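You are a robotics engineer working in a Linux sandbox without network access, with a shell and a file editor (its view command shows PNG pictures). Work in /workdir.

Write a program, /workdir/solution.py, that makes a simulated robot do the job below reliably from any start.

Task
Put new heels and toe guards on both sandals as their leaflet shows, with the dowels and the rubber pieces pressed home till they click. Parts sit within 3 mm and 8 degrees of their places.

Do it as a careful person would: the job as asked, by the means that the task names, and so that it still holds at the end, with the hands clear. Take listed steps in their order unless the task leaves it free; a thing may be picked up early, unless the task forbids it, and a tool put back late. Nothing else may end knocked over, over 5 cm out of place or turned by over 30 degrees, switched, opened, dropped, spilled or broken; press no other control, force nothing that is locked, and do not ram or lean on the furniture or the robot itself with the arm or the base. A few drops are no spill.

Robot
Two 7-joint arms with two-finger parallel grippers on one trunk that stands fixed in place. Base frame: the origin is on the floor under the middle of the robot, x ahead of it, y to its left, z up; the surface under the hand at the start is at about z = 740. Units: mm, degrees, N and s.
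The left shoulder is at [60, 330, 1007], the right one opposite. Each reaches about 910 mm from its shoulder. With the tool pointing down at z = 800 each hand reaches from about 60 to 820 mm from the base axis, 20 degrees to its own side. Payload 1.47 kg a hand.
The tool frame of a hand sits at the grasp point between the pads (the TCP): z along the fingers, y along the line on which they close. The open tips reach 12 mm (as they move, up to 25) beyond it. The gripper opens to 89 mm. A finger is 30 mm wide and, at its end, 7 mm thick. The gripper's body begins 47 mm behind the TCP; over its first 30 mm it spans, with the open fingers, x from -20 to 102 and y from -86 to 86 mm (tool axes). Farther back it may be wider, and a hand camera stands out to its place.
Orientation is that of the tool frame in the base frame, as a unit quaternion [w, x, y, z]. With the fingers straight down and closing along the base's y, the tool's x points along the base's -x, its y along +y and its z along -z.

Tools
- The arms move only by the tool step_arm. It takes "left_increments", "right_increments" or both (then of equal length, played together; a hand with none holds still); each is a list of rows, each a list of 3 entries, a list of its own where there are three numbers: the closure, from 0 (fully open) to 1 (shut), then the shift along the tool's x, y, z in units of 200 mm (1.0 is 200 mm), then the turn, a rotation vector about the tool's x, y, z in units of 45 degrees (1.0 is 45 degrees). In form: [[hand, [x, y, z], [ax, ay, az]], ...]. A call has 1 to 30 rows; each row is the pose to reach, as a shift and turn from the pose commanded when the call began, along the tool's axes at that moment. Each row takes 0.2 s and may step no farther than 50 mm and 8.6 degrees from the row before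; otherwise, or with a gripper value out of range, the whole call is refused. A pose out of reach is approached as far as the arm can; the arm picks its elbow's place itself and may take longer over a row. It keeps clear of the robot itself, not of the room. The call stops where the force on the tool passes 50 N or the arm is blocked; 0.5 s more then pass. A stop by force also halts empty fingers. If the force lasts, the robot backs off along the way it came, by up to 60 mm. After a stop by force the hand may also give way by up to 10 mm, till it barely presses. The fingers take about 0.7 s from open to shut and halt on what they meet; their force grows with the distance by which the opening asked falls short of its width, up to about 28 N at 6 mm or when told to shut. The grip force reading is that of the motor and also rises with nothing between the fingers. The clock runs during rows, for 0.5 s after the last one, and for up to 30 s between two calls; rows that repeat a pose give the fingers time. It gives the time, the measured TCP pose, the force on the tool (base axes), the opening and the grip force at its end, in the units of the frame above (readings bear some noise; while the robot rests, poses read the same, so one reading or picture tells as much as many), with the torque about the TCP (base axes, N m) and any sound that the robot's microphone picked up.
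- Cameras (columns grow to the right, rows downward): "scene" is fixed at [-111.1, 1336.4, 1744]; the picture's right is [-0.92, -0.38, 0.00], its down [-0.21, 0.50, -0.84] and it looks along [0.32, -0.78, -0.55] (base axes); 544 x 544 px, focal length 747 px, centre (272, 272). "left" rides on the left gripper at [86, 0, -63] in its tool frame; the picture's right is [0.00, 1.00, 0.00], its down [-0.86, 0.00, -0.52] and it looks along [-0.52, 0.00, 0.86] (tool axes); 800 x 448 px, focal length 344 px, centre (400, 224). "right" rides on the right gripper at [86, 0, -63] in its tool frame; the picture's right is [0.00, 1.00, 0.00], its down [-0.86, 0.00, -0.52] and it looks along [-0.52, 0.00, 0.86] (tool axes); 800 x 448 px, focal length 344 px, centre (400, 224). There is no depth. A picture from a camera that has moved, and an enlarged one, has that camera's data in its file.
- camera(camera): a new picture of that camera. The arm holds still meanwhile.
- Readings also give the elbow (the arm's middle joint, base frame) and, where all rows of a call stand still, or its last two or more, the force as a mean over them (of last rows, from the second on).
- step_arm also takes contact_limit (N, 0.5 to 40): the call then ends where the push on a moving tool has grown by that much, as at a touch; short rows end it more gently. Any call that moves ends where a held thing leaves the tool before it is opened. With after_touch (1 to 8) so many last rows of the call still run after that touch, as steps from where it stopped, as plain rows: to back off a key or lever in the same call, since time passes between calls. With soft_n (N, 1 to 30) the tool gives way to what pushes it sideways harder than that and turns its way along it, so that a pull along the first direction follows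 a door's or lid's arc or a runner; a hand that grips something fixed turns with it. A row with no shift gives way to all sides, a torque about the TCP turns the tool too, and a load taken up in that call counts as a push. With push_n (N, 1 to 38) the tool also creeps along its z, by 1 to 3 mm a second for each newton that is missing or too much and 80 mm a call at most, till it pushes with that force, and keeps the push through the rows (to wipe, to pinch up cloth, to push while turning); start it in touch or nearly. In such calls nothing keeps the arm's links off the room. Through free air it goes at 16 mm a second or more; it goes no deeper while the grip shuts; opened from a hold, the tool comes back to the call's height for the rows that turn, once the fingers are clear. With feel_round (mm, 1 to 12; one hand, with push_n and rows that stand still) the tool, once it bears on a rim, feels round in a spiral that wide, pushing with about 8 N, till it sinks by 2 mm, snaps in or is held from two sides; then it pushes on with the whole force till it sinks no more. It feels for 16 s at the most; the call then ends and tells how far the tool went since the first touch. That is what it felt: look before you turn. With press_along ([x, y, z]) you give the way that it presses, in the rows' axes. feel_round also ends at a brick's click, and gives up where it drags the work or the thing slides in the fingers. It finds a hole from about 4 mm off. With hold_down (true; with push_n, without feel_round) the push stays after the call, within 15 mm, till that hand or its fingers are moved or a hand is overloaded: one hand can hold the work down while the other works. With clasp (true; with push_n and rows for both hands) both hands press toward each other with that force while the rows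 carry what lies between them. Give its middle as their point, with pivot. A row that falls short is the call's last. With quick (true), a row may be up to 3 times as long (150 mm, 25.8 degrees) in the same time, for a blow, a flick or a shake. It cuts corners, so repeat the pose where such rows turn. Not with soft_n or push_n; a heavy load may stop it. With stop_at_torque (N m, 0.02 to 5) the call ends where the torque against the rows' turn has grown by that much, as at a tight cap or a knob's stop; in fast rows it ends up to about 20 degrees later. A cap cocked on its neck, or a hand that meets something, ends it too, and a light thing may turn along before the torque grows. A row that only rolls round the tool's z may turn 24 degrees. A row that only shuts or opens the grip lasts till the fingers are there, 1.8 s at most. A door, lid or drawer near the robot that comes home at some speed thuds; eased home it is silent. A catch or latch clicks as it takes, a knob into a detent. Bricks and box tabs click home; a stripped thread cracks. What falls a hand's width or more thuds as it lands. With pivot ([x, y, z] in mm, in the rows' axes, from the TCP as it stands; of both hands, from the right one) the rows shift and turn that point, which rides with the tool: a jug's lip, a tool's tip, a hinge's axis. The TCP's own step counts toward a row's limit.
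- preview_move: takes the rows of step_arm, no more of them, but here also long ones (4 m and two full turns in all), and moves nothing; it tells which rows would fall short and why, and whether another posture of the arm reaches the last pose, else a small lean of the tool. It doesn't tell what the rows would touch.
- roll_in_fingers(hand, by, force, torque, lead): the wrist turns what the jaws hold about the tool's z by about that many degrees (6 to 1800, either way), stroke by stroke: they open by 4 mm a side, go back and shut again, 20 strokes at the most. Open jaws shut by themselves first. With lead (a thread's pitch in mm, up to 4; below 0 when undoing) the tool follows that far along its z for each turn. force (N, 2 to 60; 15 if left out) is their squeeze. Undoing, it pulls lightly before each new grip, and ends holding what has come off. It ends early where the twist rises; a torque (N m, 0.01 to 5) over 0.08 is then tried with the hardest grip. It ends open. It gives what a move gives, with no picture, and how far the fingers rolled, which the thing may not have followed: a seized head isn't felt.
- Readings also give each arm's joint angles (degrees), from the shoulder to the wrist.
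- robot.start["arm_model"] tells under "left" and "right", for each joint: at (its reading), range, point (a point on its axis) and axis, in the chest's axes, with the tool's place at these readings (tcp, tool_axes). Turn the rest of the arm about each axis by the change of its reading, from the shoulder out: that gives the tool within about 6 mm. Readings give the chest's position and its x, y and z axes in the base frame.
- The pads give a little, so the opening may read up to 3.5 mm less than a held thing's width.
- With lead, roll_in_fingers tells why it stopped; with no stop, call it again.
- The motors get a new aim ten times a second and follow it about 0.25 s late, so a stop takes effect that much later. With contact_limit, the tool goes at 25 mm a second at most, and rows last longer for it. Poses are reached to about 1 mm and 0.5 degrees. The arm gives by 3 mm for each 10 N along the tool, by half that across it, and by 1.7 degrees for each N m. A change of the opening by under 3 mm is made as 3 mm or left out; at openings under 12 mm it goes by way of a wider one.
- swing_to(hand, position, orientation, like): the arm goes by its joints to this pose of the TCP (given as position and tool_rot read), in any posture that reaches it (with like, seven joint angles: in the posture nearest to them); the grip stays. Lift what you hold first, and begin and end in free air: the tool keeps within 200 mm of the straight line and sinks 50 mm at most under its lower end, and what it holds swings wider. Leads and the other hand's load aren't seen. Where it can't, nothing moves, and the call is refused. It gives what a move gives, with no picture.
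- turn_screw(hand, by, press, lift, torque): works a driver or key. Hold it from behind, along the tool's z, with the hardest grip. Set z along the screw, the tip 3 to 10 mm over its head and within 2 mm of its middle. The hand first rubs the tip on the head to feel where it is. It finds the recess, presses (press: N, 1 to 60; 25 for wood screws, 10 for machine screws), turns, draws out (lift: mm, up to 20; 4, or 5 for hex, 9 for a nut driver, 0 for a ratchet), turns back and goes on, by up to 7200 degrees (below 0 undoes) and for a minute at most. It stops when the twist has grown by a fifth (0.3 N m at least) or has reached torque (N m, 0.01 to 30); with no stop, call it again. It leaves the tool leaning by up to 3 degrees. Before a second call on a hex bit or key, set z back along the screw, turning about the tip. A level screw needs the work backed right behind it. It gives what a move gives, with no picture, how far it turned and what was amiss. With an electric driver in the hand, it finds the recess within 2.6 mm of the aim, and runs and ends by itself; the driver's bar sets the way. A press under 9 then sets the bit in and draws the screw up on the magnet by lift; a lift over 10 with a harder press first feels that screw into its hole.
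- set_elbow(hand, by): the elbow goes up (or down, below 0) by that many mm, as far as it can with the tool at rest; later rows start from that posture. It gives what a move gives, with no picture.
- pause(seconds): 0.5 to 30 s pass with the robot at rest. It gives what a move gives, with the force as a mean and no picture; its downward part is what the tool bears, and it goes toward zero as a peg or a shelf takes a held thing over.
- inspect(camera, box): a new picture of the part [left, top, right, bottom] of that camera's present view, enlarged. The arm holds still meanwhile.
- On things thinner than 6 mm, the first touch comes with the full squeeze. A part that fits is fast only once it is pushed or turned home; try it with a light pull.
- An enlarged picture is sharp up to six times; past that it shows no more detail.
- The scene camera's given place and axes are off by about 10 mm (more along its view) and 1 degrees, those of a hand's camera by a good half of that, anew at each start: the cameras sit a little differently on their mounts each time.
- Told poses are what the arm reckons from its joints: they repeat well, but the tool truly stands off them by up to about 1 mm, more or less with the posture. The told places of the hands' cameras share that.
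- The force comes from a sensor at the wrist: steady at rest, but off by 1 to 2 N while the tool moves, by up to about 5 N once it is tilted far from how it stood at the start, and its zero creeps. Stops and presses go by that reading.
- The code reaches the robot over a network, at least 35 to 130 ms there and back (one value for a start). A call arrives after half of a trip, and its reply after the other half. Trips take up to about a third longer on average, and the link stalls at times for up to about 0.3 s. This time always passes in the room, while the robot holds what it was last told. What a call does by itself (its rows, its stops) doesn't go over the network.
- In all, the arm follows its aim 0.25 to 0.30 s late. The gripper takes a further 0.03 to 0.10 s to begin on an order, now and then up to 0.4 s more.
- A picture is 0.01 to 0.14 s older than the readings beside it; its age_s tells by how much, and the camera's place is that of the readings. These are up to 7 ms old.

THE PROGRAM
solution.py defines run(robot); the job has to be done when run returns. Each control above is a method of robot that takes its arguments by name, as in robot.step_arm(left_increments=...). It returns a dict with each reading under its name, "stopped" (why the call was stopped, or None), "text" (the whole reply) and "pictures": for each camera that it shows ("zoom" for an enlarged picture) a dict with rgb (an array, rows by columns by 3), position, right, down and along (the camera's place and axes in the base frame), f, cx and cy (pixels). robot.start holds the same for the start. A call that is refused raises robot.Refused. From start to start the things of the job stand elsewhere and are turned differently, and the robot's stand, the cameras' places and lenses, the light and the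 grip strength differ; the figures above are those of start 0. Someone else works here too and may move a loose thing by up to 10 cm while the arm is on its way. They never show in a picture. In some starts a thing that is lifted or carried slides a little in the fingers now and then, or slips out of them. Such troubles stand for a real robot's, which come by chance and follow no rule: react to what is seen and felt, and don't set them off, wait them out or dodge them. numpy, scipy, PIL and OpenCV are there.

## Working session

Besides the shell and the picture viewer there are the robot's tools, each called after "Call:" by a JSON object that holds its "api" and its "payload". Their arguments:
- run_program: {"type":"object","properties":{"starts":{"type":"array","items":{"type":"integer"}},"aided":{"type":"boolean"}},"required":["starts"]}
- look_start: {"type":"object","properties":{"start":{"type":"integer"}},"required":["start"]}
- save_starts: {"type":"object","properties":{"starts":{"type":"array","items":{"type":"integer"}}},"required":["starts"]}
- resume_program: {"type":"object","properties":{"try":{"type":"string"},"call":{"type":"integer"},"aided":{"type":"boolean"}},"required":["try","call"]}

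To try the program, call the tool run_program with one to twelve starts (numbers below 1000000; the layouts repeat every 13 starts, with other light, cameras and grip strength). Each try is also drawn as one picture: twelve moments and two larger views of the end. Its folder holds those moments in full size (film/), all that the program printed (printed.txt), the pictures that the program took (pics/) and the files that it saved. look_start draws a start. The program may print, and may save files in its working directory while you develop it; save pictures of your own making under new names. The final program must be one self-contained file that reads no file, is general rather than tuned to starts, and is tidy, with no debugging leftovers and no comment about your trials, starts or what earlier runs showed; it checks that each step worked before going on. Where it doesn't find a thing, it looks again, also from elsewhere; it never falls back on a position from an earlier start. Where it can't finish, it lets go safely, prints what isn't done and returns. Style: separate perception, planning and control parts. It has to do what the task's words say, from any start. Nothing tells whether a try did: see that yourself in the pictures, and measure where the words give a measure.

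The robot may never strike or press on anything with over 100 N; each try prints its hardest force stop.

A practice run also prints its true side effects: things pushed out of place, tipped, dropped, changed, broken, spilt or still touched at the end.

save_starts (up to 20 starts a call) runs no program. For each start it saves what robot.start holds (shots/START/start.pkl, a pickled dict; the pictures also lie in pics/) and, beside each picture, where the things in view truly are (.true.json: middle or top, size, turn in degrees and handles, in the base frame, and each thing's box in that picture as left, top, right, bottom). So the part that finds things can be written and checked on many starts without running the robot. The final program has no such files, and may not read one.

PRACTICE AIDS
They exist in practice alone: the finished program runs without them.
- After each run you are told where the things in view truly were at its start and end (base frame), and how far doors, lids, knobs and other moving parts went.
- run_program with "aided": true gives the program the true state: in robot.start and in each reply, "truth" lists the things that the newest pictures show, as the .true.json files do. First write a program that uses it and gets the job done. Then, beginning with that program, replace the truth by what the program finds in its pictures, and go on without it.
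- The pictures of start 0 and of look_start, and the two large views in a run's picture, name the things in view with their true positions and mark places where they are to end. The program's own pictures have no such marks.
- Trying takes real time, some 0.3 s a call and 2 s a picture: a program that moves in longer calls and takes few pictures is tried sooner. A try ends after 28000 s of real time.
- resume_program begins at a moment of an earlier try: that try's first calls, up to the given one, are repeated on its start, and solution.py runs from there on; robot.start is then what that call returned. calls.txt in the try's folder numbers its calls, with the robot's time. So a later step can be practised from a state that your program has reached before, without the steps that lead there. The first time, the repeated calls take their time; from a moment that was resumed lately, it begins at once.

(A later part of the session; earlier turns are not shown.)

Call:
{"api": "run_program", "payload": {"starts": [2,4,5,6,7,8,11,12], "aided": true}}

```text
start 2: the program ran to its end; ended at 390 s after 220 calls; force stops 0; side effects: none; picture: runs/035_start2/film.png
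truly, at the start (base frame, mm): heel lift middle [379.0, 217.0, 744.0], turned 148.0 degrees; heel block middle [592.0, 195.0, 755.0], turned 135.0 degrees; heel lift middle [433.0, 131.0, 744.0], turned -78.0 degrees; heel block middle [682.0, 188.0, 755.0], turned -150.0 degrees; dowel middle [339.0, 90.0, 773.0], turned -88.0 degrees; dowel middle [340.0, 45.0, 773.0], turned -88.0 degrees; heel tip middle [694.0, -233.0, 745.0], turned -1.0 degrees; toe guard middle [525.0, -217.0, 745.0], turned 176.0 degrees; dowel middle [342.0, 0.0, 773.0], turned -88.0 degrees; dowel middle [343.0, -45.0, 773.0], turned -88.0 degrees; heel tip middle [449.0, -179.0, 745.0], turned 147.0 degrees; toe guard middle [598.0, -209.0, 745.0], turned -123.0 degrees; dowel block middle [341.0, 22.0, 751.0], turned -88.0 degrees; battery pack middle [400.0, 350.0, 751.0], turned -90.0 degrees; phone middle [510.0, 350.0, 779.0], turned -90.0 degrees; foam cover middle [580.0, 315.0, 766.0], turned -90.0 degrees
truly, at the end (base frame, mm): heel lift middle [379.0, 217.0, 744.0], turned 148.0 degrees; heel block middle [592.0, 195.0, 755.0], turned 135.0 degrees; heel lift middle [433.0, 131.0, 744.0], turned -78.0 degrees; heel block middle [682.0, 188.0, 755.0], turned -150.0 degrees; dowel middle [480.0, -81.0, 831.0], turned -90.0 degrees; dowel middle [480.0, -59.0, 831.0], turned -90.0 degrees; heel tip middle [694.0, -233.0, 745.0], turned -1.0 degrees; dowel middle [480.0, 39.0, 831.0], turned -90.0 degrees; dowel middle [480.0, 61.0, 831.0], turned -75.0 degrees; heel tip middle [449.0, -179.0, 745.0], turned 147.0 degrees; toe guard middle [598.0, -209.0, 745.0], turned -123.0 degrees; microphone middle [580.0, 395.0, 786.0], turned -90.0 degrees; phone middle [510.0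, 350.0, 779.0], turned -90.0 degrees; ring light base middle [540.0, 550.0, 756.0], turned -90.0 degrees; battery pack middle [400.0, 350.0, 751.0], turned -90.0 degrees; lower pole middle [650.0, 395.0, 789.0], turned -90.0 degrees
dowel on the left sandal: it left the fingers
left []
calls 220 real 472

start 4: the program ran to its end; ended at 732 s after 378 calls; force stops 0; side effects: none; picture: runs/035_start4/film.png
truly, at the start (base frame, mm): heel lift middle [293.0, 190.0, 744.0], turned -168.0 degrees; heel block middle [314.0, 276.0, 755.0], turned -95.0 degrees; heel lift middle [392.0, 253.0, 744.0], turned -90.0 degrees; heel block middle [493.0, 219.0, 755.0], turned -14.0 degrees; dowel middle [294.0, 97.0, 773.0], turned -86.0 degrees; dowel middle [298.0, 52.0, 773.0], turned -86.0 degrees; heel tip middle [381.0, -164.0, 745.0], turned 6.0 degrees; toe guard middle [276.0, -119.0, 745.0], turned -1.0 degrees; dowel middle [301.0, 7.0, 773.0], turned -86.0 degrees; dowel middle [305.0, -38.0, 773.0], turned -86.0 degrees; heel tip middle [469.0, -132.0, 745.0], turned 152.0 degrees; toe guard middle [378.0, -94.0, 745.0], turned 44.0 degrees; dowel block middle [299.0, 29.0, 751.0], turned -86.0 degrees; foam cover middle [480.0, 365.0, 766.0], turned -90.0 degrees; phone middle [410.0, 400.0, 779.0], turned -90.0 degrees; upper pole middle [550.0, 355.0, 781.0], turned -90.0 degrees
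truly, at the end (base frame, mm): heel lift middle [293.0, 190.0, 744.0], turned -168.0 degrees; heel block middle [314.0, 276.0, 755.0], turned -95.0 degrees; heel lift middle [392.0, 253.0, 744.0], turned -90.0 degrees; heel block middle [493.0, 219.0, 755.0], turned -14.0 degrees; dowel middle [380.0, -30.0, 831.0], turned 163.0 degrees; dowel middle [380.0, -8.0, 831.0], turned -128.0 degrees; heel tip middle [381.0, -164.0, 745.0], turned 6.0 degrees; toe guard middle [276.0, -119.0, 745.0], turned -1.0 degrees; dowel middle [380.0, 89.0, 831.0], turned 31.0 degrees; dowel middle [380.0, 112.0, 831.0], turned 105.0 degrees; heel tip middle [469.0, -132.0, 745.0], turned 152.0 degrees; toe guard middle [378.0, -94.0, 745.0], turned 44.0 degrees; microphone middle [480.0, 445.0, 786.0], turned -90.0 degrees; phone middle [410.0, 400.0, 779.0], turned -90.0 degrees; lower pole middle [550.0, 445.0, 789.0], turned -90.0 degrees; foam cover middle [480.0, 365.0, 766.0], turned -90.0 degrees
dowel on the left sandal: it left the fingers
dowel on the left sandal: it left the fingers
dowel on the right sandal: it left the fingers
dowel on the right sandal: it left the fingers
left []
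calls 378 real 869

start 5: the program ran to its end; ended at 2389 s after 924 calls; force stops 0; side effects: none; picture: runs/035_start5/film.png
truly, at the start (base frame, mm): heel lift middle [274.0, 200.0, 744.0], turned 146.0 degrees; heel block middle [434.0, 188.0, 755.0], turned -91.0 degrees; heel lift middle [359.0, 160.0, 744.0], turned -89.0 degrees; heel block middle [573.0, 168.0, 755.0], turned -13.0 degrees; dowel middle [240.0, 63.0, 773.0], turned -94.0 degrees; dowel middle [237.0, 18.0, 773.0], turned -94.0 degrees; heel tip middle [403.0, -169.0, 745.0], turned -63.0 degrees; toe guard middle [251.0, -148.0, 745.0], turned 101.0 degrees; dowel middle [234.0, -27.0, 773.0], turned -94.0 degrees; dowel middle [231.0, -72.0, 773.0], turned -94.0 degrees; heel tip middle [566.0, -180.0, 745.0], turned -26.0 degrees; toe guard middle [323.0, -146.0, 745.0], turned -2.0 degrees; phone middle [410.0, 350.0, 779.0], turned -90.0 degrees; dowel block middle [235.0, -5.0, 751.0], turned -94.0 degrees; foam cover middle [480.0, 315.0, 766.0], turned -90.0 degrees; battery pack middle [300.0, 350.0, 751.0], turned -90.0 degrees
truly, at the end (base frame, mm): heel lift middle [274.0, 200.0, 744.0], turned 146.0 degrees; heel block middle [434.0, 188.0, 755.0], turned -91.0 degrees; heel lift middle [359.0, 160.0, 744.0], turned -89.0 degrees; heel block middle [573.0, 168.0, 755.0], turned -13.0 degrees; dowel middle [380.0, -59.0, 831.0], turned -90.0 degrees; dowel middle [380.0, 38.0, 831.0], turned -90.0 degrees; heel tip middle [403.0, -169.0, 745.0], turned -63.0 degrees; toe guard middle [251.0, -148.0, 745.0], turned 101.0 degrees; dowel middle [376.0, -48.0, 755.0], turned 133.0 degrees; dowel middle [380.0, 61.0, 831.0], turned -137.0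 degrees; heel tip middle [566.0, -180.0, 745.0], turned -26.0 degrees; toe guard middle [323.0, -146.0, 745.0], turned -2.0 degrees; microphone middle [480.0, 395.0, 786.0], turned -90.0 degrees; ring light base middle [440.0, 550.0, 756.0], turned -90.0 degrees; lower pole middle [550.0, 395.0, 789.0], turned -90.0 degrees; phone middle [410.0, 350.0, 779.0], turned -90.0 degrees
dowel on the left sandal: it left the fingers
dowel on the left sandal: it left the fingers
dowel on the right sandal: no dowel is to be seen where a hand can take it
dowel on the right sandal: no dowel is to be seen where a hand can take it
dowel on the right sandal: no dowel is to be seen where a hand can take it
dowel on the right sandal: no dowel is to be seen where a hand can take it
dowel on the right sandal: no dowel is to be seen where a hand can take it
dowel on the right sandal: no dowel is to be seen where a hand can take it
left ['dowel on the right sandal']
calls 924 real 2785

start 6: the program ran to its end; ended at 887 s after 360 calls; force stops 0; side effects: none; picture: runs/035_start6/film.png
truly, at the start (base frame, mm): heel lift middle [311.0, 53.0, 744.0], turned 71.0 degrees; heel block middle [421.0, 50.0, 755.0], turned -122.0 degrees; heel lift middle [302.0, 151.0, 744.0], turned -147.0 degrees; heel block middle [509.0, 54.0, 755.0], turned -85.0 degrees; dowel middle [281.0, -21.0, 773.0], turned -78.0 degrees; dowel middle [291.0, -65.0, 773.0], turned -78.0 degrees; heel tip middle [431.0, -300.0, 745.0], turned -149.0 degrees; toe guard middle [290.0, -293.0, 745.0], turned -155.0 degrees; dowel middle [300.0, -109.0, 773.0], turned -78.0 degrees; dowel middle [310.0, -153.0, 773.0], turned -78.0 degrees; heel tip middle [529.0, -291.0, 745.0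], turned -140.0 degrees; toe guard middle [358.0, -264.0, 745.0], turned -91.0 degrees; dowel block middle [296.0, -87.0, 751.0], turned -78.0 degrees; phone middle [410.0, 250.0, 779.0], turned -90.0 degrees; foam cover middle [480.0, 215.0, 766.0], turned -90.0 degrees; upper pole middle [550.0, 205.0, 781.0], turned -90.0 degrees
truly, at the end (base frame, mm): heel lift middle [311.0, 53.0, 744.0], turned 71.0 degrees; heel block middle [421.0, 50.0, 755.0], turned -122.0 degrees; heel lift middle [302.0, 151.0, 744.0], turned -147.0 degrees; heel block middle [509.0, 54.0, 755.0], turned -85.0 degrees; dowel middle [380.0, -159.0, 831.0], turned -113.0 degrees; dowel middle [330.0, -128.0, 745.0], turned 11.0 degrees; heel tip middle [431.0, -300.0, 745.0], turned -149.0 degrees; toe guard middle [290.0, -293.0, 745.0], turned -155.0 degrees; dowel middle [380.0, -61.0, 831.0], turned 44.0 degrees; dowel middle [380.0, -40.0, 831.0], turned -95.0 degrees; heel tip middle [529.0, -291.0, 745.0], turned -140.0 degrees; toe guard middle [358.0, -264.0, 745.0], turned -91.0 degrees; ring light base middle [440.0, 450.0, 756.0], turned -90.0 degrees; microphone middle [480.0, 295.0, 786.0], turned -90.0 degrees; lower pole middle [550.0, 295.0, 789.0], turned -90.0 degrees; ring light leaflet middle [734.0, 450.0, 873.0], turned -90.0 degrees
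dowel on the left sandal: it left the fingers
dowel on the right sandal: it left the fingers
dowel on the right sandal: no dowel is to be seen where a hand can take it
dowel on the right sandal: no dowel is to be seen where a hand can take it
dowel on the right sandal: no dowel is to be seen where a hand can take it
dowel on the right sandal: no dowel is to be seen where a hand can take it
dowel on the right sandal: no dowel is to be seen where a hand can take it
dowel on the right sandal: no dowel is to be seen where a hand can take it
left ['dowel on the right sandal']
calls 360 real 1141

start 7: the program ran to its end; ended at 764 s after 271 calls; force stops 0; side effects: none; picture: runs/035_start7/film.png
truly, at the start (base frame, mm): heel lift middle [288.0, 195.0, 744.0], turned -5.0 degrees; heel block middle [599.0, 174.0, 755.0], turned 64.0 degrees; heel lift middle [413.0, 206.0, 744.0], turned -115.0 degrees; heel block middle [623.0, 266.0, 755.0], turned -161.0 degrees; dowel middle [338.0, 109.0, 773.0], turned -92.0 degrees; dowel middle [337.0, 64.0, 773.0], turned -92.0 degrees; heel tip middle [444.0, -113.0, 745.0], turned 6.0 degrees; toe guard middle [362.0, -167.0, 745.0], turned -1.0 degrees; dowel middle [335.0, 19.0, 773.0], turned -92.0 degrees; dowel middle [334.0, -26.0, 773.0], turned -92.0 degrees; heel tip middle [562.0, -160.0, 745.0], turned 62.0 degrees; toe guard middle [290.0, -88.0, 745.0], turned -87.0 degrees; dowel block middle [336.0, 42.0, 751.0], turned -92.0 degrees; phone middle [460.0, 400.0, 779.0], turned -90.0 degrees; battery pack middle [350.0, 400.0, 751.0], turned -90.0 degrees; foam cover middle [530.0, 365.0, 766.0], turned -90.0 degrees
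truly, at the end (base frame, mm): heel lift middle [288.0, 195.0, 744.0], turned -5.0 degrees; heel lift middle [414.0, 206.0, 744.0], turned -115.0 degrees; heel block middle [623.0, 266.0, 755.0], turned -161.0 degrees; dowel middle [430.0, -10.0, 831.0], turned -123.0 degrees; dowel middle [424.0, 48.0, 755.0], turned -126.0 degrees; heel tip middle [444.0, -113.0, 745.0], turned 6.0 degrees; toe guard middle [362.0, -167.0, 745.0], turned -1.0 degrees; dowel middle [430.0, 89.0, 831.0], turned -90.0 degrees; dowel middle [430.0, 111.0, 831.0], turned 77.0 degrees; heel tip middle [562.0, -160.0, 745.0], turned 62.0 degrees; toe guard middle [290.0, -88.0, 745.0], turned -87.0 degrees; microphone middle [530.0, 445.0, 786.0], turned -90.0 degrees; phone middle [460.0, 400.0, 779.0], turned -90.0 degrees; lower pole middle [600.0, 445.0, 789.0], turned -90.0 degrees; ring light base middle [490.0, 600.0, 756.0], turned -90.0 degrees; foam cover middle [530.0, 365.0, 766.0], turned -90.0 degrees
dowel on the left sandal: it left the fingers
dowel on the right sandal: it left the fingers
dowel on the right sandal: no dowel is to be seen where a hand can take it
dowel on the right sandal: no dowel is to be seen where a hand can take it
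dowel on the right sandal: no dowel is to be seen where a hand can take it
dowel on the right sandal: no dowel is to be seen where a hand can take it
dowel on the right sandal: no dowel is to be seen where a hand can take it
dowel on the right sandal: no dowel is to be seen where a hand can take it
left ['dowel on the right sandal']
calls 271 real 1289

start 8: the program ran to its end; ended at 764 s after 370 calls; force stops 0; side effects: none; picture: runs/035_start8/film.png
truly, at the start (base frame, mm): heel lift middle [297.0, 138.0, 744.0], turned 92.0 degrees; heel block middle [447.0, 193.0, 755.0], turned 112.0 degrees; heel lift middle [327.0, 247.0, 744.0], turned -177.0 degrees; heel block middle [546.0, 137.0, 755.0], turned 129.0 degrees; dowel middle [288.0, 52.0, 773.0], turned -97.0 degrees; dowel middle [283.0, 7.0, 773.0], turned -97.0 degrees; heel tip middle [627.0, -229.0, 745.0], turned 98.0 degrees; toe guard middle [448.0, -182.0, 745.0], turned 40.0 degrees; dowel middle [277.0, -38.0, 773.0], turned -97.0 degrees; dowel middle [271.0, -82.0, 773.0], turned -97.0 degrees; heel tip middle [532.0, -148.0, 745.0], turned -117.0 degrees; toe guard middle [551.0, -219.0, 745.0], turned -169.0 degrees; foam cover middle [480.0, 315.0, 766.0], turned -90.0 degrees; phone middle [410.0, 350.0, 779.0], turned -90.0 degrees; upper pole middle [550.0, 305.0, 781.0], turned -90.0 degrees; microphone middle [480.0, 395.0, 786.0], turned -90.0 degrees
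truly, at the end (base frame, mm): heel lift middle [297.0, 138.0, 744.0], turned 92.0 degrees; heel block middle [447.0, 193.0, 755.0], turned 112.0 degrees; heel lift middle [327.0, 247.0, 744.0], turned -177.0 degrees; heel block middle [546.0, 137.0, 755.0], turned 129.0 degrees; dowel middle [380.0, -81.0, 831.0], turned -90.0 degrees; dowel middle [380.0, -59.0, 831.0], turned 122.0 degrees; heel tip middle [627.0, -229.0, 745.0], turned 98.0 degrees; toe guard middle [448.0, -182.0, 745.0], turned 40.0 degrees; dowel middle [380.0, 38.0, 831.0], turned -90.0 degrees; dowel middle [380.0, 61.0, 831.0], turned 74.0 degrees; heel tip middle [532.0, -148.0, 745.0], turned -117.0 degrees; toe guard middle [551.0, -219.0, 745.0], turned -169.0 degrees; microphone middle [480.0, 395.0, 786.0], turned -90.0 degrees; ring light base middle [440.0, 550.0, 756.0], turned -90.0 degrees; lower pole middle [550.0, 395.0, 789.0], turned -90.0 degrees; phone middle [410.0, 350.0, 779.0], turned -90.0 degrees
dowel on the left sandal: it left the fingers
dowel on the right sandal: it left the fingers
dowel on the right sandal: it left the fingers
dowel on the right sandal: the fingers shut to 0.0 mm, not to 10.0
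left []
calls 370 real 926

start 11: the program ran to its end; ended at 1278 s after 494 calls; force stops 0; side effects: none; picture: runs/035_start11/film.png
truly, at the start (base frame, mm): heel lift middle [263.0, 295.0, 744.0], turned 97.0 degrees; heel block middle [412.0, 199.0, 755.0], turned 41.0 degrees; heel lift middle [300.0, 200.0, 744.0], turned -21.0 degrees; heel block middle [537.0, 200.0, 755.0], turned 87.0 degrees; dowel middle [290.0, 70.0, 773.0], turned -89.0 degrees; dowel middle [291.0, 25.0, 773.0], turned -89.0 degrees; heel tip middle [487.0, -157.0, 745.0], turned 85.0 degrees; toe guard middle [248.0, -133.0, 745.0], turned -146.0 degrees; dowel middle [292.0, -20.0, 773.0], turned -89.0 degrees; dowel middle [293.0, -65.0, 773.0], turned -89.0 degrees; heel tip middle [564.0, -160.0, 745.0], turned 158.0 degrees; toe guard middle [326.0, -130.0, 745.0], turned -92.0 degrees; sandal leaflet middle [734.0, 40.0, 873.0], turned -90.0 degrees; phone middle [410.0, 400.0, 779.0], turned -90.0 degrees; dowel block middle [291.0, 2.0, 751.0], turned -89.0 degrees; foam cover middle [480.0, 365.0, 766.0], turned -90.0 degrees
truly, at the end (base frame, mm): heel lift middle [263.0, 295.0, 744.0], turned 97.0 degrees; heel block middle [412.0, 199.0, 755.0], turned 41.0 degrees; heel lift middle [300.0, 200.0, 744.0], turned -21.0 degrees; heel block middle [537.0, 200.0, 755.0], turned 87.0 degrees; dowel middle [415.0, 31.0, 755.0], turned -163.0 degrees; dowel middle [380.0, 111.0, 831.0], turned -90.0 degrees; heel tip middle [487.0, -157.0, 745.0], turned 85.0 degrees; toe guard middle [248.0, -133.0, 745.0], turned -146.0 degrees; dowel middle [403.0, 169.0, 745.0], turned 72.0 degrees; dowel middle [380.0, 89.0, 831.0], turned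 -89.0 degrees; heel tip middle [564.0, -160.0, 745.0], turned 158.0 degrees; toe guard middle [326.0, -130.0, 745.0], turned -92.0 degrees; microphone middle [480.0, 445.0, 786.0], turned -90.0 degrees; phone middle [410.0, 400.0, 779.0], turned -90.0 degrees; lower pole middle [550.0, 445.0, 789.0], turned -90.0 degrees; foam cover middle [480.0, 365.0, 766.0], turned -90.0 degrees
dowel on the left sandal: it left the fingers
dowel on the left sandal: no dowel is to be seen where a hand can take it
dowel on the left sandal: it left the fingers
dowel on the right sandal: no dowel is to be seen where a hand can take it
dowel on the right sandal: no dowel is to be seen where a hand can take it
dowel on the right sandal: no dowel is to be seen where a hand can take it
dowel on the right sandal: no dowel is to be seen where a hand can take it
dowel on the right sandal: no dowel is to be seen where a hand can take it
dowel on the right sandal: no dowel is to be seen where a hand can take it
dowel on the right sandal: no dowel is to be seen where a hand can take it
dowel on the right sandal: no dowel is to be seen where a hand can take it
dowel on the right sandal: no dowel is to be seen where a hand can take it
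dowel on the right sandal: no dowel is to be seen where a hand can take it
dowel on the right sandal: no dowel is to be seen where a hand can take it
dowel on the right sandal: no dowel is to be seen where a hand can take it
left ['dowel on the right sandal', 'dowel on the right sandal']
calls 494 real 1722

start 12: the program ran to its end; ended at 2699 s after 931 calls; force stops 0; side effects: none; picture: runs/035_start12/film.png
truly, at the start (base frame, mm): heel lift middle [273.0, 220.0, 744.0], turned -39.0 degrees; heel block middle [387.0, 143.0, 755.0], turned 109.0 degrees; heel lift middle [288.0, 129.0, 744.0], turned -68.0 degrees; heel block middle [528.0, 193.0, 755.0], turned 77.0 degrees; dowel middle [289.0, 53.0, 773.0], turned -92.0 degrees; dowel middle [287.0, 8.0, 773.0], turned -92.0 degrees; heel tip middle [479.0, -185.0, 745.0], turned -101.0 degrees; toe guard middle [374.0, -218.0, 745.0], turned -69.0 degrees; dowel middle [286.0, -37.0, 773.0], turned -92.0 degrees; dowel middle [284.0, -82.0, 773.0], turned -92.0 degrees; heel tip middle [569.0, -225.0, 745.0], turned -147.0 degrees; toe guard middle [287.0, -192.0, 745.0], turned 76.0 degrees; phone middle [410.0, 350.0, 779.0], turned -90.0 degrees; foam cover middle [480.0, 315.0, 766.0], turned -90.0 degrees; microphone middle [480.0, 395.0, 786.0], turned -90.0 degrees; dowel block middle [287.0, -14.0, 751.0], turned -92.0 degrees
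truly, at the end (base frame, mm): heel lift middle [273.0, 220.0, 744.0], turned -39.0 degrees; heel block middle [387.0, 144.0, 755.0], turned 108.0 degrees; heel lift middle [288.0, 129.0, 744.0], turned -68.0 degrees; heel block middle [528.0, 193.0, 755.0], turned 77.0 degrees; dowel middle [388.0, 22.0, 755.0], turned 54.0 degrees; dowel middle [380.0, 39.0, 831.0], turned -90.0 degrees; heel tip middle [479.0, -185.0, 745.0], turned -101.0 degrees; toe guard middle [374.0, -218.0, 745.0], turned -69.0 degrees; dowel middle [398.0, -37.0, 755.0], turned -89.0 degrees; dowel middle [380.0, 61.0, 831.0], turned -138.0 degrees; heel tip middle [569.0, -225.0, 745.0], turned -147.0 degrees; toe guard middle [287.0, -192.0, 745.0], turned 76.0 degrees; microphone middle [480.0, 395.0, 786.0], turned -90.0 degrees; ring light base middle [440.0, 550.0, 756.0], turned -90.0 degrees; lower pole middle [550.0, 395.0, 789.0], turned -90.0 degrees; phone middle [410.0, 350.0, 779.0], turned -90.0 degrees
dowel on the left sandal: it left the fingers
dowel on the left sandal: it left the fingers
dowel on the right sandal: it left the fingers
dowel on the right sandal: no dowel is to be seen where a hand can take it
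dowel on the right sandal: no dowel is to be seen where a hand can take it
dowel on the right sandal: no dowel is to be seen where a hand can take it
dowel on the right sandal: no dowel is to be seen where a hand can take it
dowel on the right sandal: the fingers shut to 0.0 mm, not to 10.0
dowel on the right sandal: no dowel is to be seen where a hand can take it
dowel on the right sandal: no dowel is to be seen where a hand can take it
dowel on the right sandal: no dowel is to be seen where a hand can take it
dowel on the right sandal: no dowel is to be seen where a hand can take it
dowel on the right sandal: no dowel is to be seen where a hand can take it
dowel on the right sandal: no dowel is to be seen where a hand can take it
dowel on the right sandal: no dowel is to be seen where a hand can take it
dowel on the right sandal: no dowel is to be seen where a hand can take it
left ['dowel on the right sandal', 'dowel on the right sandal']
calls 931 real 3386
```

```bash
cd /workdir && ls && wc -l src/*.py && cat nt.sh && ls -d runs/035* 2>/dev/null; ls -d */035* 2>/dev/null
```

```text
__pycache__
both.sh
build.py
cal.pkl
calL.npy
calR.npy
devtail.py
ex
fallen.py
held.py
jt.py
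lastpics.py
lint.py
mc.py
mc2.py
mc3.py
mc4.py
mc5.py
mc6.py
mc7.py
mc8.py
nt.sh
off.py
old
pics
prof.py
prog.py
rows.pkl
runs
sheet.py
shots
slides.py
solution.py
src
start0
sub.py
surv.pkl
t.py
t10.py
t11.py
t12.py
t13.py
t14.py
t15.py
t16.py
t17.py
t2.py
t20.py
t21.py
t22.py
t23.py
t24.py
t25.py
t26.py
t27.py
t3.py
t30.py
t31.py
t32.py
t33.py
t34.py
t35.py
t36.py
t37.py
t4.py
t40.py
t41.py
t42.py
t43.py
t5.py
t6.py
t7.py
t8.py
t9.py
tr.sh
trace.txt
truth.py
vw.py
   398 src/a_geometry.py
   574 src/b_perception.py
   623 src/c_planning.py
   291 src/d_control.py
   203 src/e_scout.py
   387 src/f_job.py
  2476 total
#!/bin/bash
grep -v '^   #' /workdir/runs/$1/trace.txt | grep -E "$2" | sed -e 's/np.float64//' -e 's/array//' -e 's/\(\.[0-9][0-9]\)[0-9]*/\1/g' -e 's/, / /g' | cut -c1-${3:-150}
runs/035_start11
runs/035_start12
runs/035_start2
runs/035_start4
runs/035_start5
runs/035_start6
runs/035_start7
runs/035_start8
runs/035_start11
runs/035_start12
runs/035_start2
runs/035_start4
runs/035_start5
runs/035_start6
runs/035_start7
runs/035_start8
```

```bash
cd /workdir && cat src/a_geometry.py
```

```text
"""Fits new heels and toe guards to the two sandals on the cobbler's stand.

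The leaflet's order is kept: dowels, heel lifts, heel blocks, heel tips, toe guards.
Units are mm, degrees, N and s; a pose is a 4 x 4 matrix.
"""
from collections import namedtuple
from copy import copy
from functools import lru_cache, partial
from itertools import dropwhile, product

import cv2
import numpy as np
from scipy import fft, linalg, ndimage, sparse
from scipy.optimize import least_squares
from scipy.spatial import ConvexHull, KDTree
from scipy.spatial.transform import Rotation


class Trouble(Exception):
    """A step did not work out; it may be tried again."""


class Slipped(Trouble):
    """The thing in the hand has left it."""

    def __init__(self, place):
        super().__init__("it left the fingers")
        self.place = place


class OutOfReach(Trouble):
    """The arm cannot follow."""


class NotToBeHad(Trouble):
    """A part is nowhere to be seen, or lies where no hand can take it."""


SETBACKS = (Trouble, ValueError)  # the latter comes of a fit or a plan that has too little to go by


# =============================================================================
# Geometry
# =============================================================================

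DOWN = np.diag([-1.0, 1.0, -1.0, 1.0])


def shift(x=0.0, y=0.0, z=0.0):
    pose = np.eye(4)
    pose[:3, 3] = x, y, z
    return pose


def turn(x=0.0, y=0.0, z=0.0):
    """The pose that turns by a rotation vector."""
    pose = np.eye(4)
    pose[:3, :3] = Rotation.from_rotvec([x, y, z], degrees=True).as_matrix()
    return pose


def offset(six):
    return shift(*six[:3]) @ turn(*six[3:])


def inverse(pose):
    return np.linalg.inv(pose)


def place_of(pose):
    return pose[:3, 3].copy()


def placed_at(pose, position):
    moved = pose.copy()
    moved[:3, 3] = position
    return moved


def rotation_vector(pose):
    return Rotation.from_matrix(pose[:3, :3]).as_rotvec(degrees=True)


def azimuth(direction):
    return np.degrees(np.arctan2(direction[1], direction[0]))


def yaw_of(pose):
    return azimuth(pose[:3, 0])


def angle_between(a, b):
    return np.degrees(np.arctan2(np.linalg.norm(np.cross(a, b)), np.dot(a, b)))


def swing(a, b):
    """The rotation vector that takes direction a to direction b by the shortest way."""
    axis = np.cross(a, b)
    return axis / max(np.linalg.norm(axis), 1e-9) * angle_between(a, b)


def tilt_of(pose):
    return angle_between(pose[:3, 2], (0, 0, 1))


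def leaned(pose, pivot, direction):
    """The pose turned about the pivot so that its z points in the direction."""
    return shift(*pivot) @ turn(*swing(pose[:3, 2], direction)) @ shift(*-pivot) @ pose


def wrap(angle):
    return (angle + 180.0) % 360.0 - 180.0


def carry(pose, points):
    return np.asarray(points, float) @ pose[:3, :3].T + pose[:3, 3]


def gap(a, b):
    """The level distance between two poses."""
    return float(np.linalg.norm(a[:2, 3] - b[:2, 3]))


def circle(radius, x=0.0, y=0.0, count=24):
    angles = np.arange(count) * 2 * np.pi / count
    return np.c_[x + radius * np.cos(angles), y + radius * np.sin(angles)]


def rectangle(x0, x1, y0, y1):
    return np.array([(x0, y0), (x1, y0), (x1, y1), (x0, y1)], float)


def at_height(outline, z):
    return np.c_[outline, np.full(len(outline), float(z))]


def grid(xs, ys, z):
    """Level points, as an array [y, x, 3]."""
    return np.dstack([*np.meshgrid(xs, ys), np.full((len(ys), len(xs)), z)])


def box(x0, x1, y0, y1, z0, z1):
    outline = rectangle(x0, x1, y0, y1)
    return np.vstack([at_height(outline, z0), at_height(outline, z1)])


def along_line(corners, spacing, closed=True):
    """Evenly spread points on a polygon, and its direction at each."""
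    path = np.vstack([corners, corners[:1]]) if closed else np.asarray(corners, float)
    sides = np.diff(path, axis=0)
    lengths = np.linalg.norm(sides, axis=1)
    ends = np.cumsum(lengths)
    count = max(int(round(ends[-1] / spacing)), 2)
    way = (np.arange(count) + 0.5) * ends[-1] / count
    side = np.searchsorted(ends, way)
    directions = sides[side] / lengths[side, None]
    return path[side + 1] - directions * (ends[side] - way)[:, None], directions


def prism(outline, bottom, top):
    return np.vstack([at_height(outline, bottom), np.c_[outline, np.broadcast_to(top, len(outline))]])


def thinned(points, cell):
    """One of the points for each cube of this size."""
    return points[np.unique(np.floor(points / cell), axis=0, return_index=True)[1]]


def skin(corners, spacing):
    """Points spread over the surface of a convex body."""
    points = []
    for a, b, c in corners[ConvexHull(corners).simplices]:
        n = int(max(np.linalg.norm(b - a), np.linalg.norm(c - a), np.linalg.norm(c - b)) / spacing) + 1
        points += [a + (i * (b - a) + j * (c - a)) / n for i in range(n + 1) for j in range(n + 1 - i)]
    return thinned(np.array(points), 0.6 * spacing)


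class Solid:
    """A convex body that the hand has to keep clear of and that the camera cannot see through."""

    def __init__(self, corners):
        planes = np.unique(ConvexHull(corners).equations.round(5), axis=0)
        self.normals, self.offsets = planes[:, :3], planes[:, 3]
        self.low, self.high = corners.min(0), corners.max(0)

    def distance(self, points, horizon=20.0):
        """How near the nearest of the points comes; below 0 if it is inside."""
        near = points
        for axis in (2, 1, 0):
            near = near[(near[:, axis] > self.low[axis] - horizon) & (near[:, axis] < self.high[axis] + horizon)]
        return float((near @ self.normals.T + self.offsets).max(1).min(initial=horizon))

    def top_at(self, points):
        """The height of its upper side over or under each point; minus infinity beside it."""
        slants = np.where(np.abs(self.normals[:, 2]) < 1e-6, 1e-6, self.normals[:, 2])
        heights = -(points[:, :2] @ self.normals[:, :2].T + self.offsets) / slants
        top, bottom = heights[:, slants > 0].min(1), heights[:, slants < 0].max(1)
        return np.where(top >= bottom, top, -np.inf)

    def hides(self, eye, points):
        rates = (points - eye) @ self.normals.T
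        cuts = -(self.normals @ eye + self.offsets) / np.where(rates == 0, 1e-9, rates)
        return np.where(rates < 0, cuts, 0).max(-1) < np.where(rates >= 0, cuts, 0.99).min(-1).clip(max=0.99)


# =============================================================================
# The hand, in the tool's axes
# =============================================================================

FULL_OPENING = 88.8
FINGER_HALF_WIDTH = 15.0
CAMERA_TILT = 31.1
# The camera as it should sit: the picture's right, its down, the line of sight, the place.
MOUNT = np.array([[0.0, -0.8562, -0.5167, 86.0],
                  [1.0, 0.0, 0.0, 0.0],
                  [0.0, -0.5167, 0.8562, -63.0],
                  [0.0, 0.0, 0.0, 1.0]])


def finger_reach(opening):
    """How far the finger tips stand beyond the TCP: they swing forward as they close."""
    return -30.0 + np.sqrt(55.0 ** 2 - (opening / 2 - 8.9) ** 2)


def finger_boxes(opening):
    """The fingers as boxes (x0, x1, y0, y1, z0, z1)."""
    inner, tip = opening / 2, finger_reach(opening)
    boxes = [(-15, 15, inner, inner + 7, tip - 42, tip), (-12, 12, inner + 5, inner + 14, tip - 55, tip - 8)]
    return boxes + [(x0, x1, -y1, -y0, z0, z1) for x0, x1, y0, y1, z0, z1 in boxes]


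@lru_cache(maxsize=None)
def hand_points(opening):
    """Points on the surface of the whole hand."""
    inner, tip = opening / 2, finger_reach(opening)
    link = np.vstack([box(-10, 10, inner + 5, inner + 22, tip - 50, tip - 38),
                      box(-8, 8, 20, min(inner + 52, 87), -75, -56)])
    body = np.vstack([box(-22, 22, -53, 53, -60, -47), box(-37, 37, -53, 53, -150, -140)])
    bodies = [link, link * (1, -1, 1), body, box(-58, -33, -16, 16, -125, -85), box(72, 113, -24, 24, -104, -64),
              box(30, 80, -10, 10, -135, -100), box(-52, 52, -52, 52, -300, -150)]
    return np.vstack([skin(box(*bounds), 4.0) for bounds in finger_boxes(opening)]
                     + [skin(corners, 9.0) for corners in bodies])


# =============================================================================
# The things of the job
#
# A part's origin lies in its underside, between its two holes; once it is in
# place its x points to the sandal's toe. The stand's origin lies between the
# two heel seats, with the same axes.
# =============================================================================

class Shape:
    """Convex solids, and lines drawn on their faces, as a camera sees them."""

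    def __init__(self, solids=(), lines=(), spacing=2.0):
        self.solids = [np.asarray(solid, float) for solid in solids]
        self.spacing = spacing
        self.lines = [(*along_line(corners, spacing * closeness, closed), np.array(normal, float))
                      for corners, normal, closed, closeness in lines]
        self.corners = np.vstack(self.solids or [points for points, _, _ in self.lines])
        self.middle = (self.corners.min(0) + self.corners.max(0)) / 2

    def edges(self, eye):
        """Points on the edges that show from the eye (in the shape's axes), and their directions."""
        seen = [(points, directions) for points, directions, normal in self.lines
                if np.dot(normal, eye - points[0]) > 0.15 * np.linalg.norm(eye - points[0])]
        for solid in self.solids:
            sight = turn(*swing([0, 0, 1], solid.mean(0) - eye))[:3, :3]
            rays = (solid - eye) @ sight
            rim = cv2.convexHull(np.float32(1000 * rays[:, :2] / rays[:, 2:]), returnPoints=False)
            seen.append(along_line(solid[rim[:, 0]], self.spacing))
        return np.vstack([p for p, _ in seen]), np.vstack([d for _, d in seen])


def face_line(outline, z, facing=1, closed=True, closeness=1.0):
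    return at_height(outline, z), (0, 0, facing), closed, closeness


def hole_lines(radius, half_spacing, z, facing=1):
    return [face_line(circle(radius, 0, side * half_spacing), z, facing, closeness=0.75) for side in (-1, 1)]


def heel_outline(scale):
    angles = np.radians(np.linspace(90, 270, 15))
    back = np.c_[-1.7 + 27.3 * np.cos(angles), 26.1 * np.sin(angles)]
    return scale * np.vstack([[(26.1, -25.0), (26.1, 25.0)], back])


def guard_outline(scale):
    half = np.array([(-10.6, 26.0), (2.0, 24.3), (8.0, 22.0), (13.4, 18.2), (17.9, 12.9), (20.9, 6.6)])
    return scale * np.vstack([half, [(22.0, 0.0)], half[::-1] * (1, -1)])


def slab(under, top, height, hole_radius, hole_y, through):
    lines = [face_line(under, 0, -1), face_line(top, height)] + hole_lines(hole_radius, hole_y, 0, -1)
    return Shape([np.vstack([at_height(under, 0), at_height(top, height)])],
                 lines + (hole_lines(hole_radius, hole_y, height) if through else []))


def rod(profile, y=0.0):
    return np.vstack([at_height(circle(radius, 0, y), z) for z, radius in profile])


@lru_cache(maxsize=None)
def dowel_shape(hidden=0.0):
    """A dowel of which the lowest part is hidden in a hole."""
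    foot = [(hidden, 5.0)] if hidden else [(0.0, 3.3), (1.5, 5.0)]
    lines = [face_line(circle(3.3), DOWEL_LENGTH, closeness=0.5)]
    lines += [] if hidden else [face_line(circle(3.3), 0, -1, closeness=0.5)]
    return Shape([rod(foot + [(DOWEL_LENGTH - 2.5, 5.0), (DOWEL_LENGTH, 3.3)])], lines, spacing=1.2)


def sandal_solids(y):
    """A sandal on its last, filled out down to the table."""
    sections = [(28, 27, 0), (55, 27, 13), (80, 33, 30), (105, 42, 37), (135, 45, 37), (160, 41, 37), (185, 30, 37),
                (200, 19, 37), (209, 5, 37)]
    solids = [prism(heel_outline(1.05) + (0, y), -SEAT_HEIGHT, 0)]
    for stretch in (sections[0:2], sections[1:4], sections[3:]):
        rim = np.array([(x, y + side * half, z) for x, half, z in stretch for side in (1, -1)])
        solids.append(prism(rim[:, :2], -SEAT_HEIGHT, rim[:, 2]))
    return solids


TABLE_Z = 740.0
SEAT_HEIGHT = 75.0
SANDAL_Y = (60.0, -60.0)
HOLE_Y = 11.0
PIN_Y, PIN_LENGTH = 12.0, 6.0
DOWEL_LENGTH = 56.0
RACK_FLOOR = 5.0
RACK_SLOTS = (-67.5, -22.5, 22.5, 67.5)
PLATE = box(-40, 131, -116, 116, -SEAT_HEIGHT, 10 - SEAT_HEIGHT)
POSTS = [rod([(10 - SEAT_HEIGHT, 21.0), (0.0, 12.0)], y) + (15.0, 0.0, 0.0) for y in SANDAL_Y]
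SANDALS = [solid for y in SANDAL_Y for solid in sandal_solids(y)]

# tint: red over green, green over blue and brightness, as logarithms and against the table.
# grip: how high over the underside the finger tips hold it. site: its x and z on the stand.
# entry: how high over its site it meets its hole, dowels or pins.
Kind = namedtuple("Kind", "name number shape height tint grip site entry clicks")
DOWEL = Kind("dowel", 4, dowel_shape(), DOWEL_LENGTH, (0.14, 0.27, -0.2), 37.0, (0.0, -12.0), 12.0, True)
LIFT = Kind("heel lift", 2, slab(heel_outline(1.02), heel_outline(1.0), 8.0, 5.5, HOLE_Y, True),
            8.0, (0.04, 0.12, 0.03), 1.5, (0.0, 0.0), 44.0, False)
BLOCK = Kind("heel block", 2, slab(heel_outline(1.0), heel_outline(0.895), 30.0, 5.5, HOLE_Y, True),
             30.0, (0.26, 0.13, -0.65), 11.0, (0.0, 8.0), 36.0, False)
TIP = Kind("heel tip", 2, slab(heel_outline(0.895), heel_outline(0.89), 10.0, 5.25, HOLE_Y, False),
           10.0, (0.0, -0.04, -1.25), 2.5, (0.0, 38.0), 6.0, True)
GUARD = Kind("toe guard", 2, slab(guard_outline(1.0), guard_outline(1.0), 10.0, 3.25, PIN_Y, False),
             10.0, (0.49, 0.93, -0.58), 2.5, (174.0, 37.5), PIN_LENGTH, True)
RACK = Kind("dowel block", 1, Shape([box(-85, 85, -22, 22, 0, 22)], [face_line(rectangle(-85, 85, -22, 22), 22)]),
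            22.0, DOWEL.tint, None, None, None, False)
FLAT_KINDS = (LIFT, BLOCK, TIP, GUARD)
HEEL_KINDS = (LIFT, BLOCK, TIP)
RUBBER_KINDS = (TIP, GUARD)

HOLE = Shape(lines=[face_line(circle(5.25), 0)], spacing=0.8)
HOLE_PLACES = np.array([(0.0, y + side * HOLE_Y, 0.0) for y in SANDAL_Y for side in (1, -1)])
HOLES = Shape(lines=[face_line(circle(5.25, 0, y), 0) for _, y, _ in HOLE_PLACES], spacing=1.5)
BLIND_HOLES = {TIP.name: Shape(lines=hole_lines(5.25, HOLE_Y, 0, -1)),
               GUARD.name: Shape(lines=hole_lines(3.25, PIN_Y, 0, -1))}
SEAT = Shape(lines=hole_lines(5.25, HOLE_Y, 0) + [face_line(heel_outline(1.015)[1:], 0, closed=False)])
PINS = Shape([rod([(0, 3.0), (PIN_LENGTH - 1, 3.0), (PIN_LENGTH, 2.0)], y) for y in (PIN_Y, -PIN_Y)],
             hole_lines(2.0, PIN_Y, PIN_LENGTH), spacing=0.8)
LEAFLET = Shape(lines=[(np.array([(141, 210, 265), (0, 210, 0), (0, -210, 0), (141, -210, 265)], float),
                        (-0.88, 0, 0.47), False, 1.0)], spacing=6.0)
LEAFLET_SOLID = np.array([(x, y, z) for x, z in ((-4, 0), (137, 268), (195, 0)) for y in (-214, 214)], float)


def slots_of(rack):
    return [rack @ shift(x, 0, RACK_FLOOR) for x in RACK_SLOTS]


def turned_over(kind, pose):
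    return pose @ shift(z=kind.height) @ turn(x=180)


def same_poses(kind, pose):
    """The poses that are as good as this one: a dowel's two ends are alike."""
    return [pose, turned_over(kind, pose)] if kind is DOWEL else [pose]


class Part:
    """A thing of the job and where it is believed to be."""

    def __init__(self, kind, pose):
        self.kind, self.pose = kind, pose

    @property
    def middle(self):
        return carry(self.pose, self.kind.shape.middle)

    @property
    def solid(self):
        return Solid(carry(self.pose, self.kind.shape.corners))

    @property
    def surface(self):
        return carry(self.pose, skin(self.kind.shape.corners, 4.0))
```

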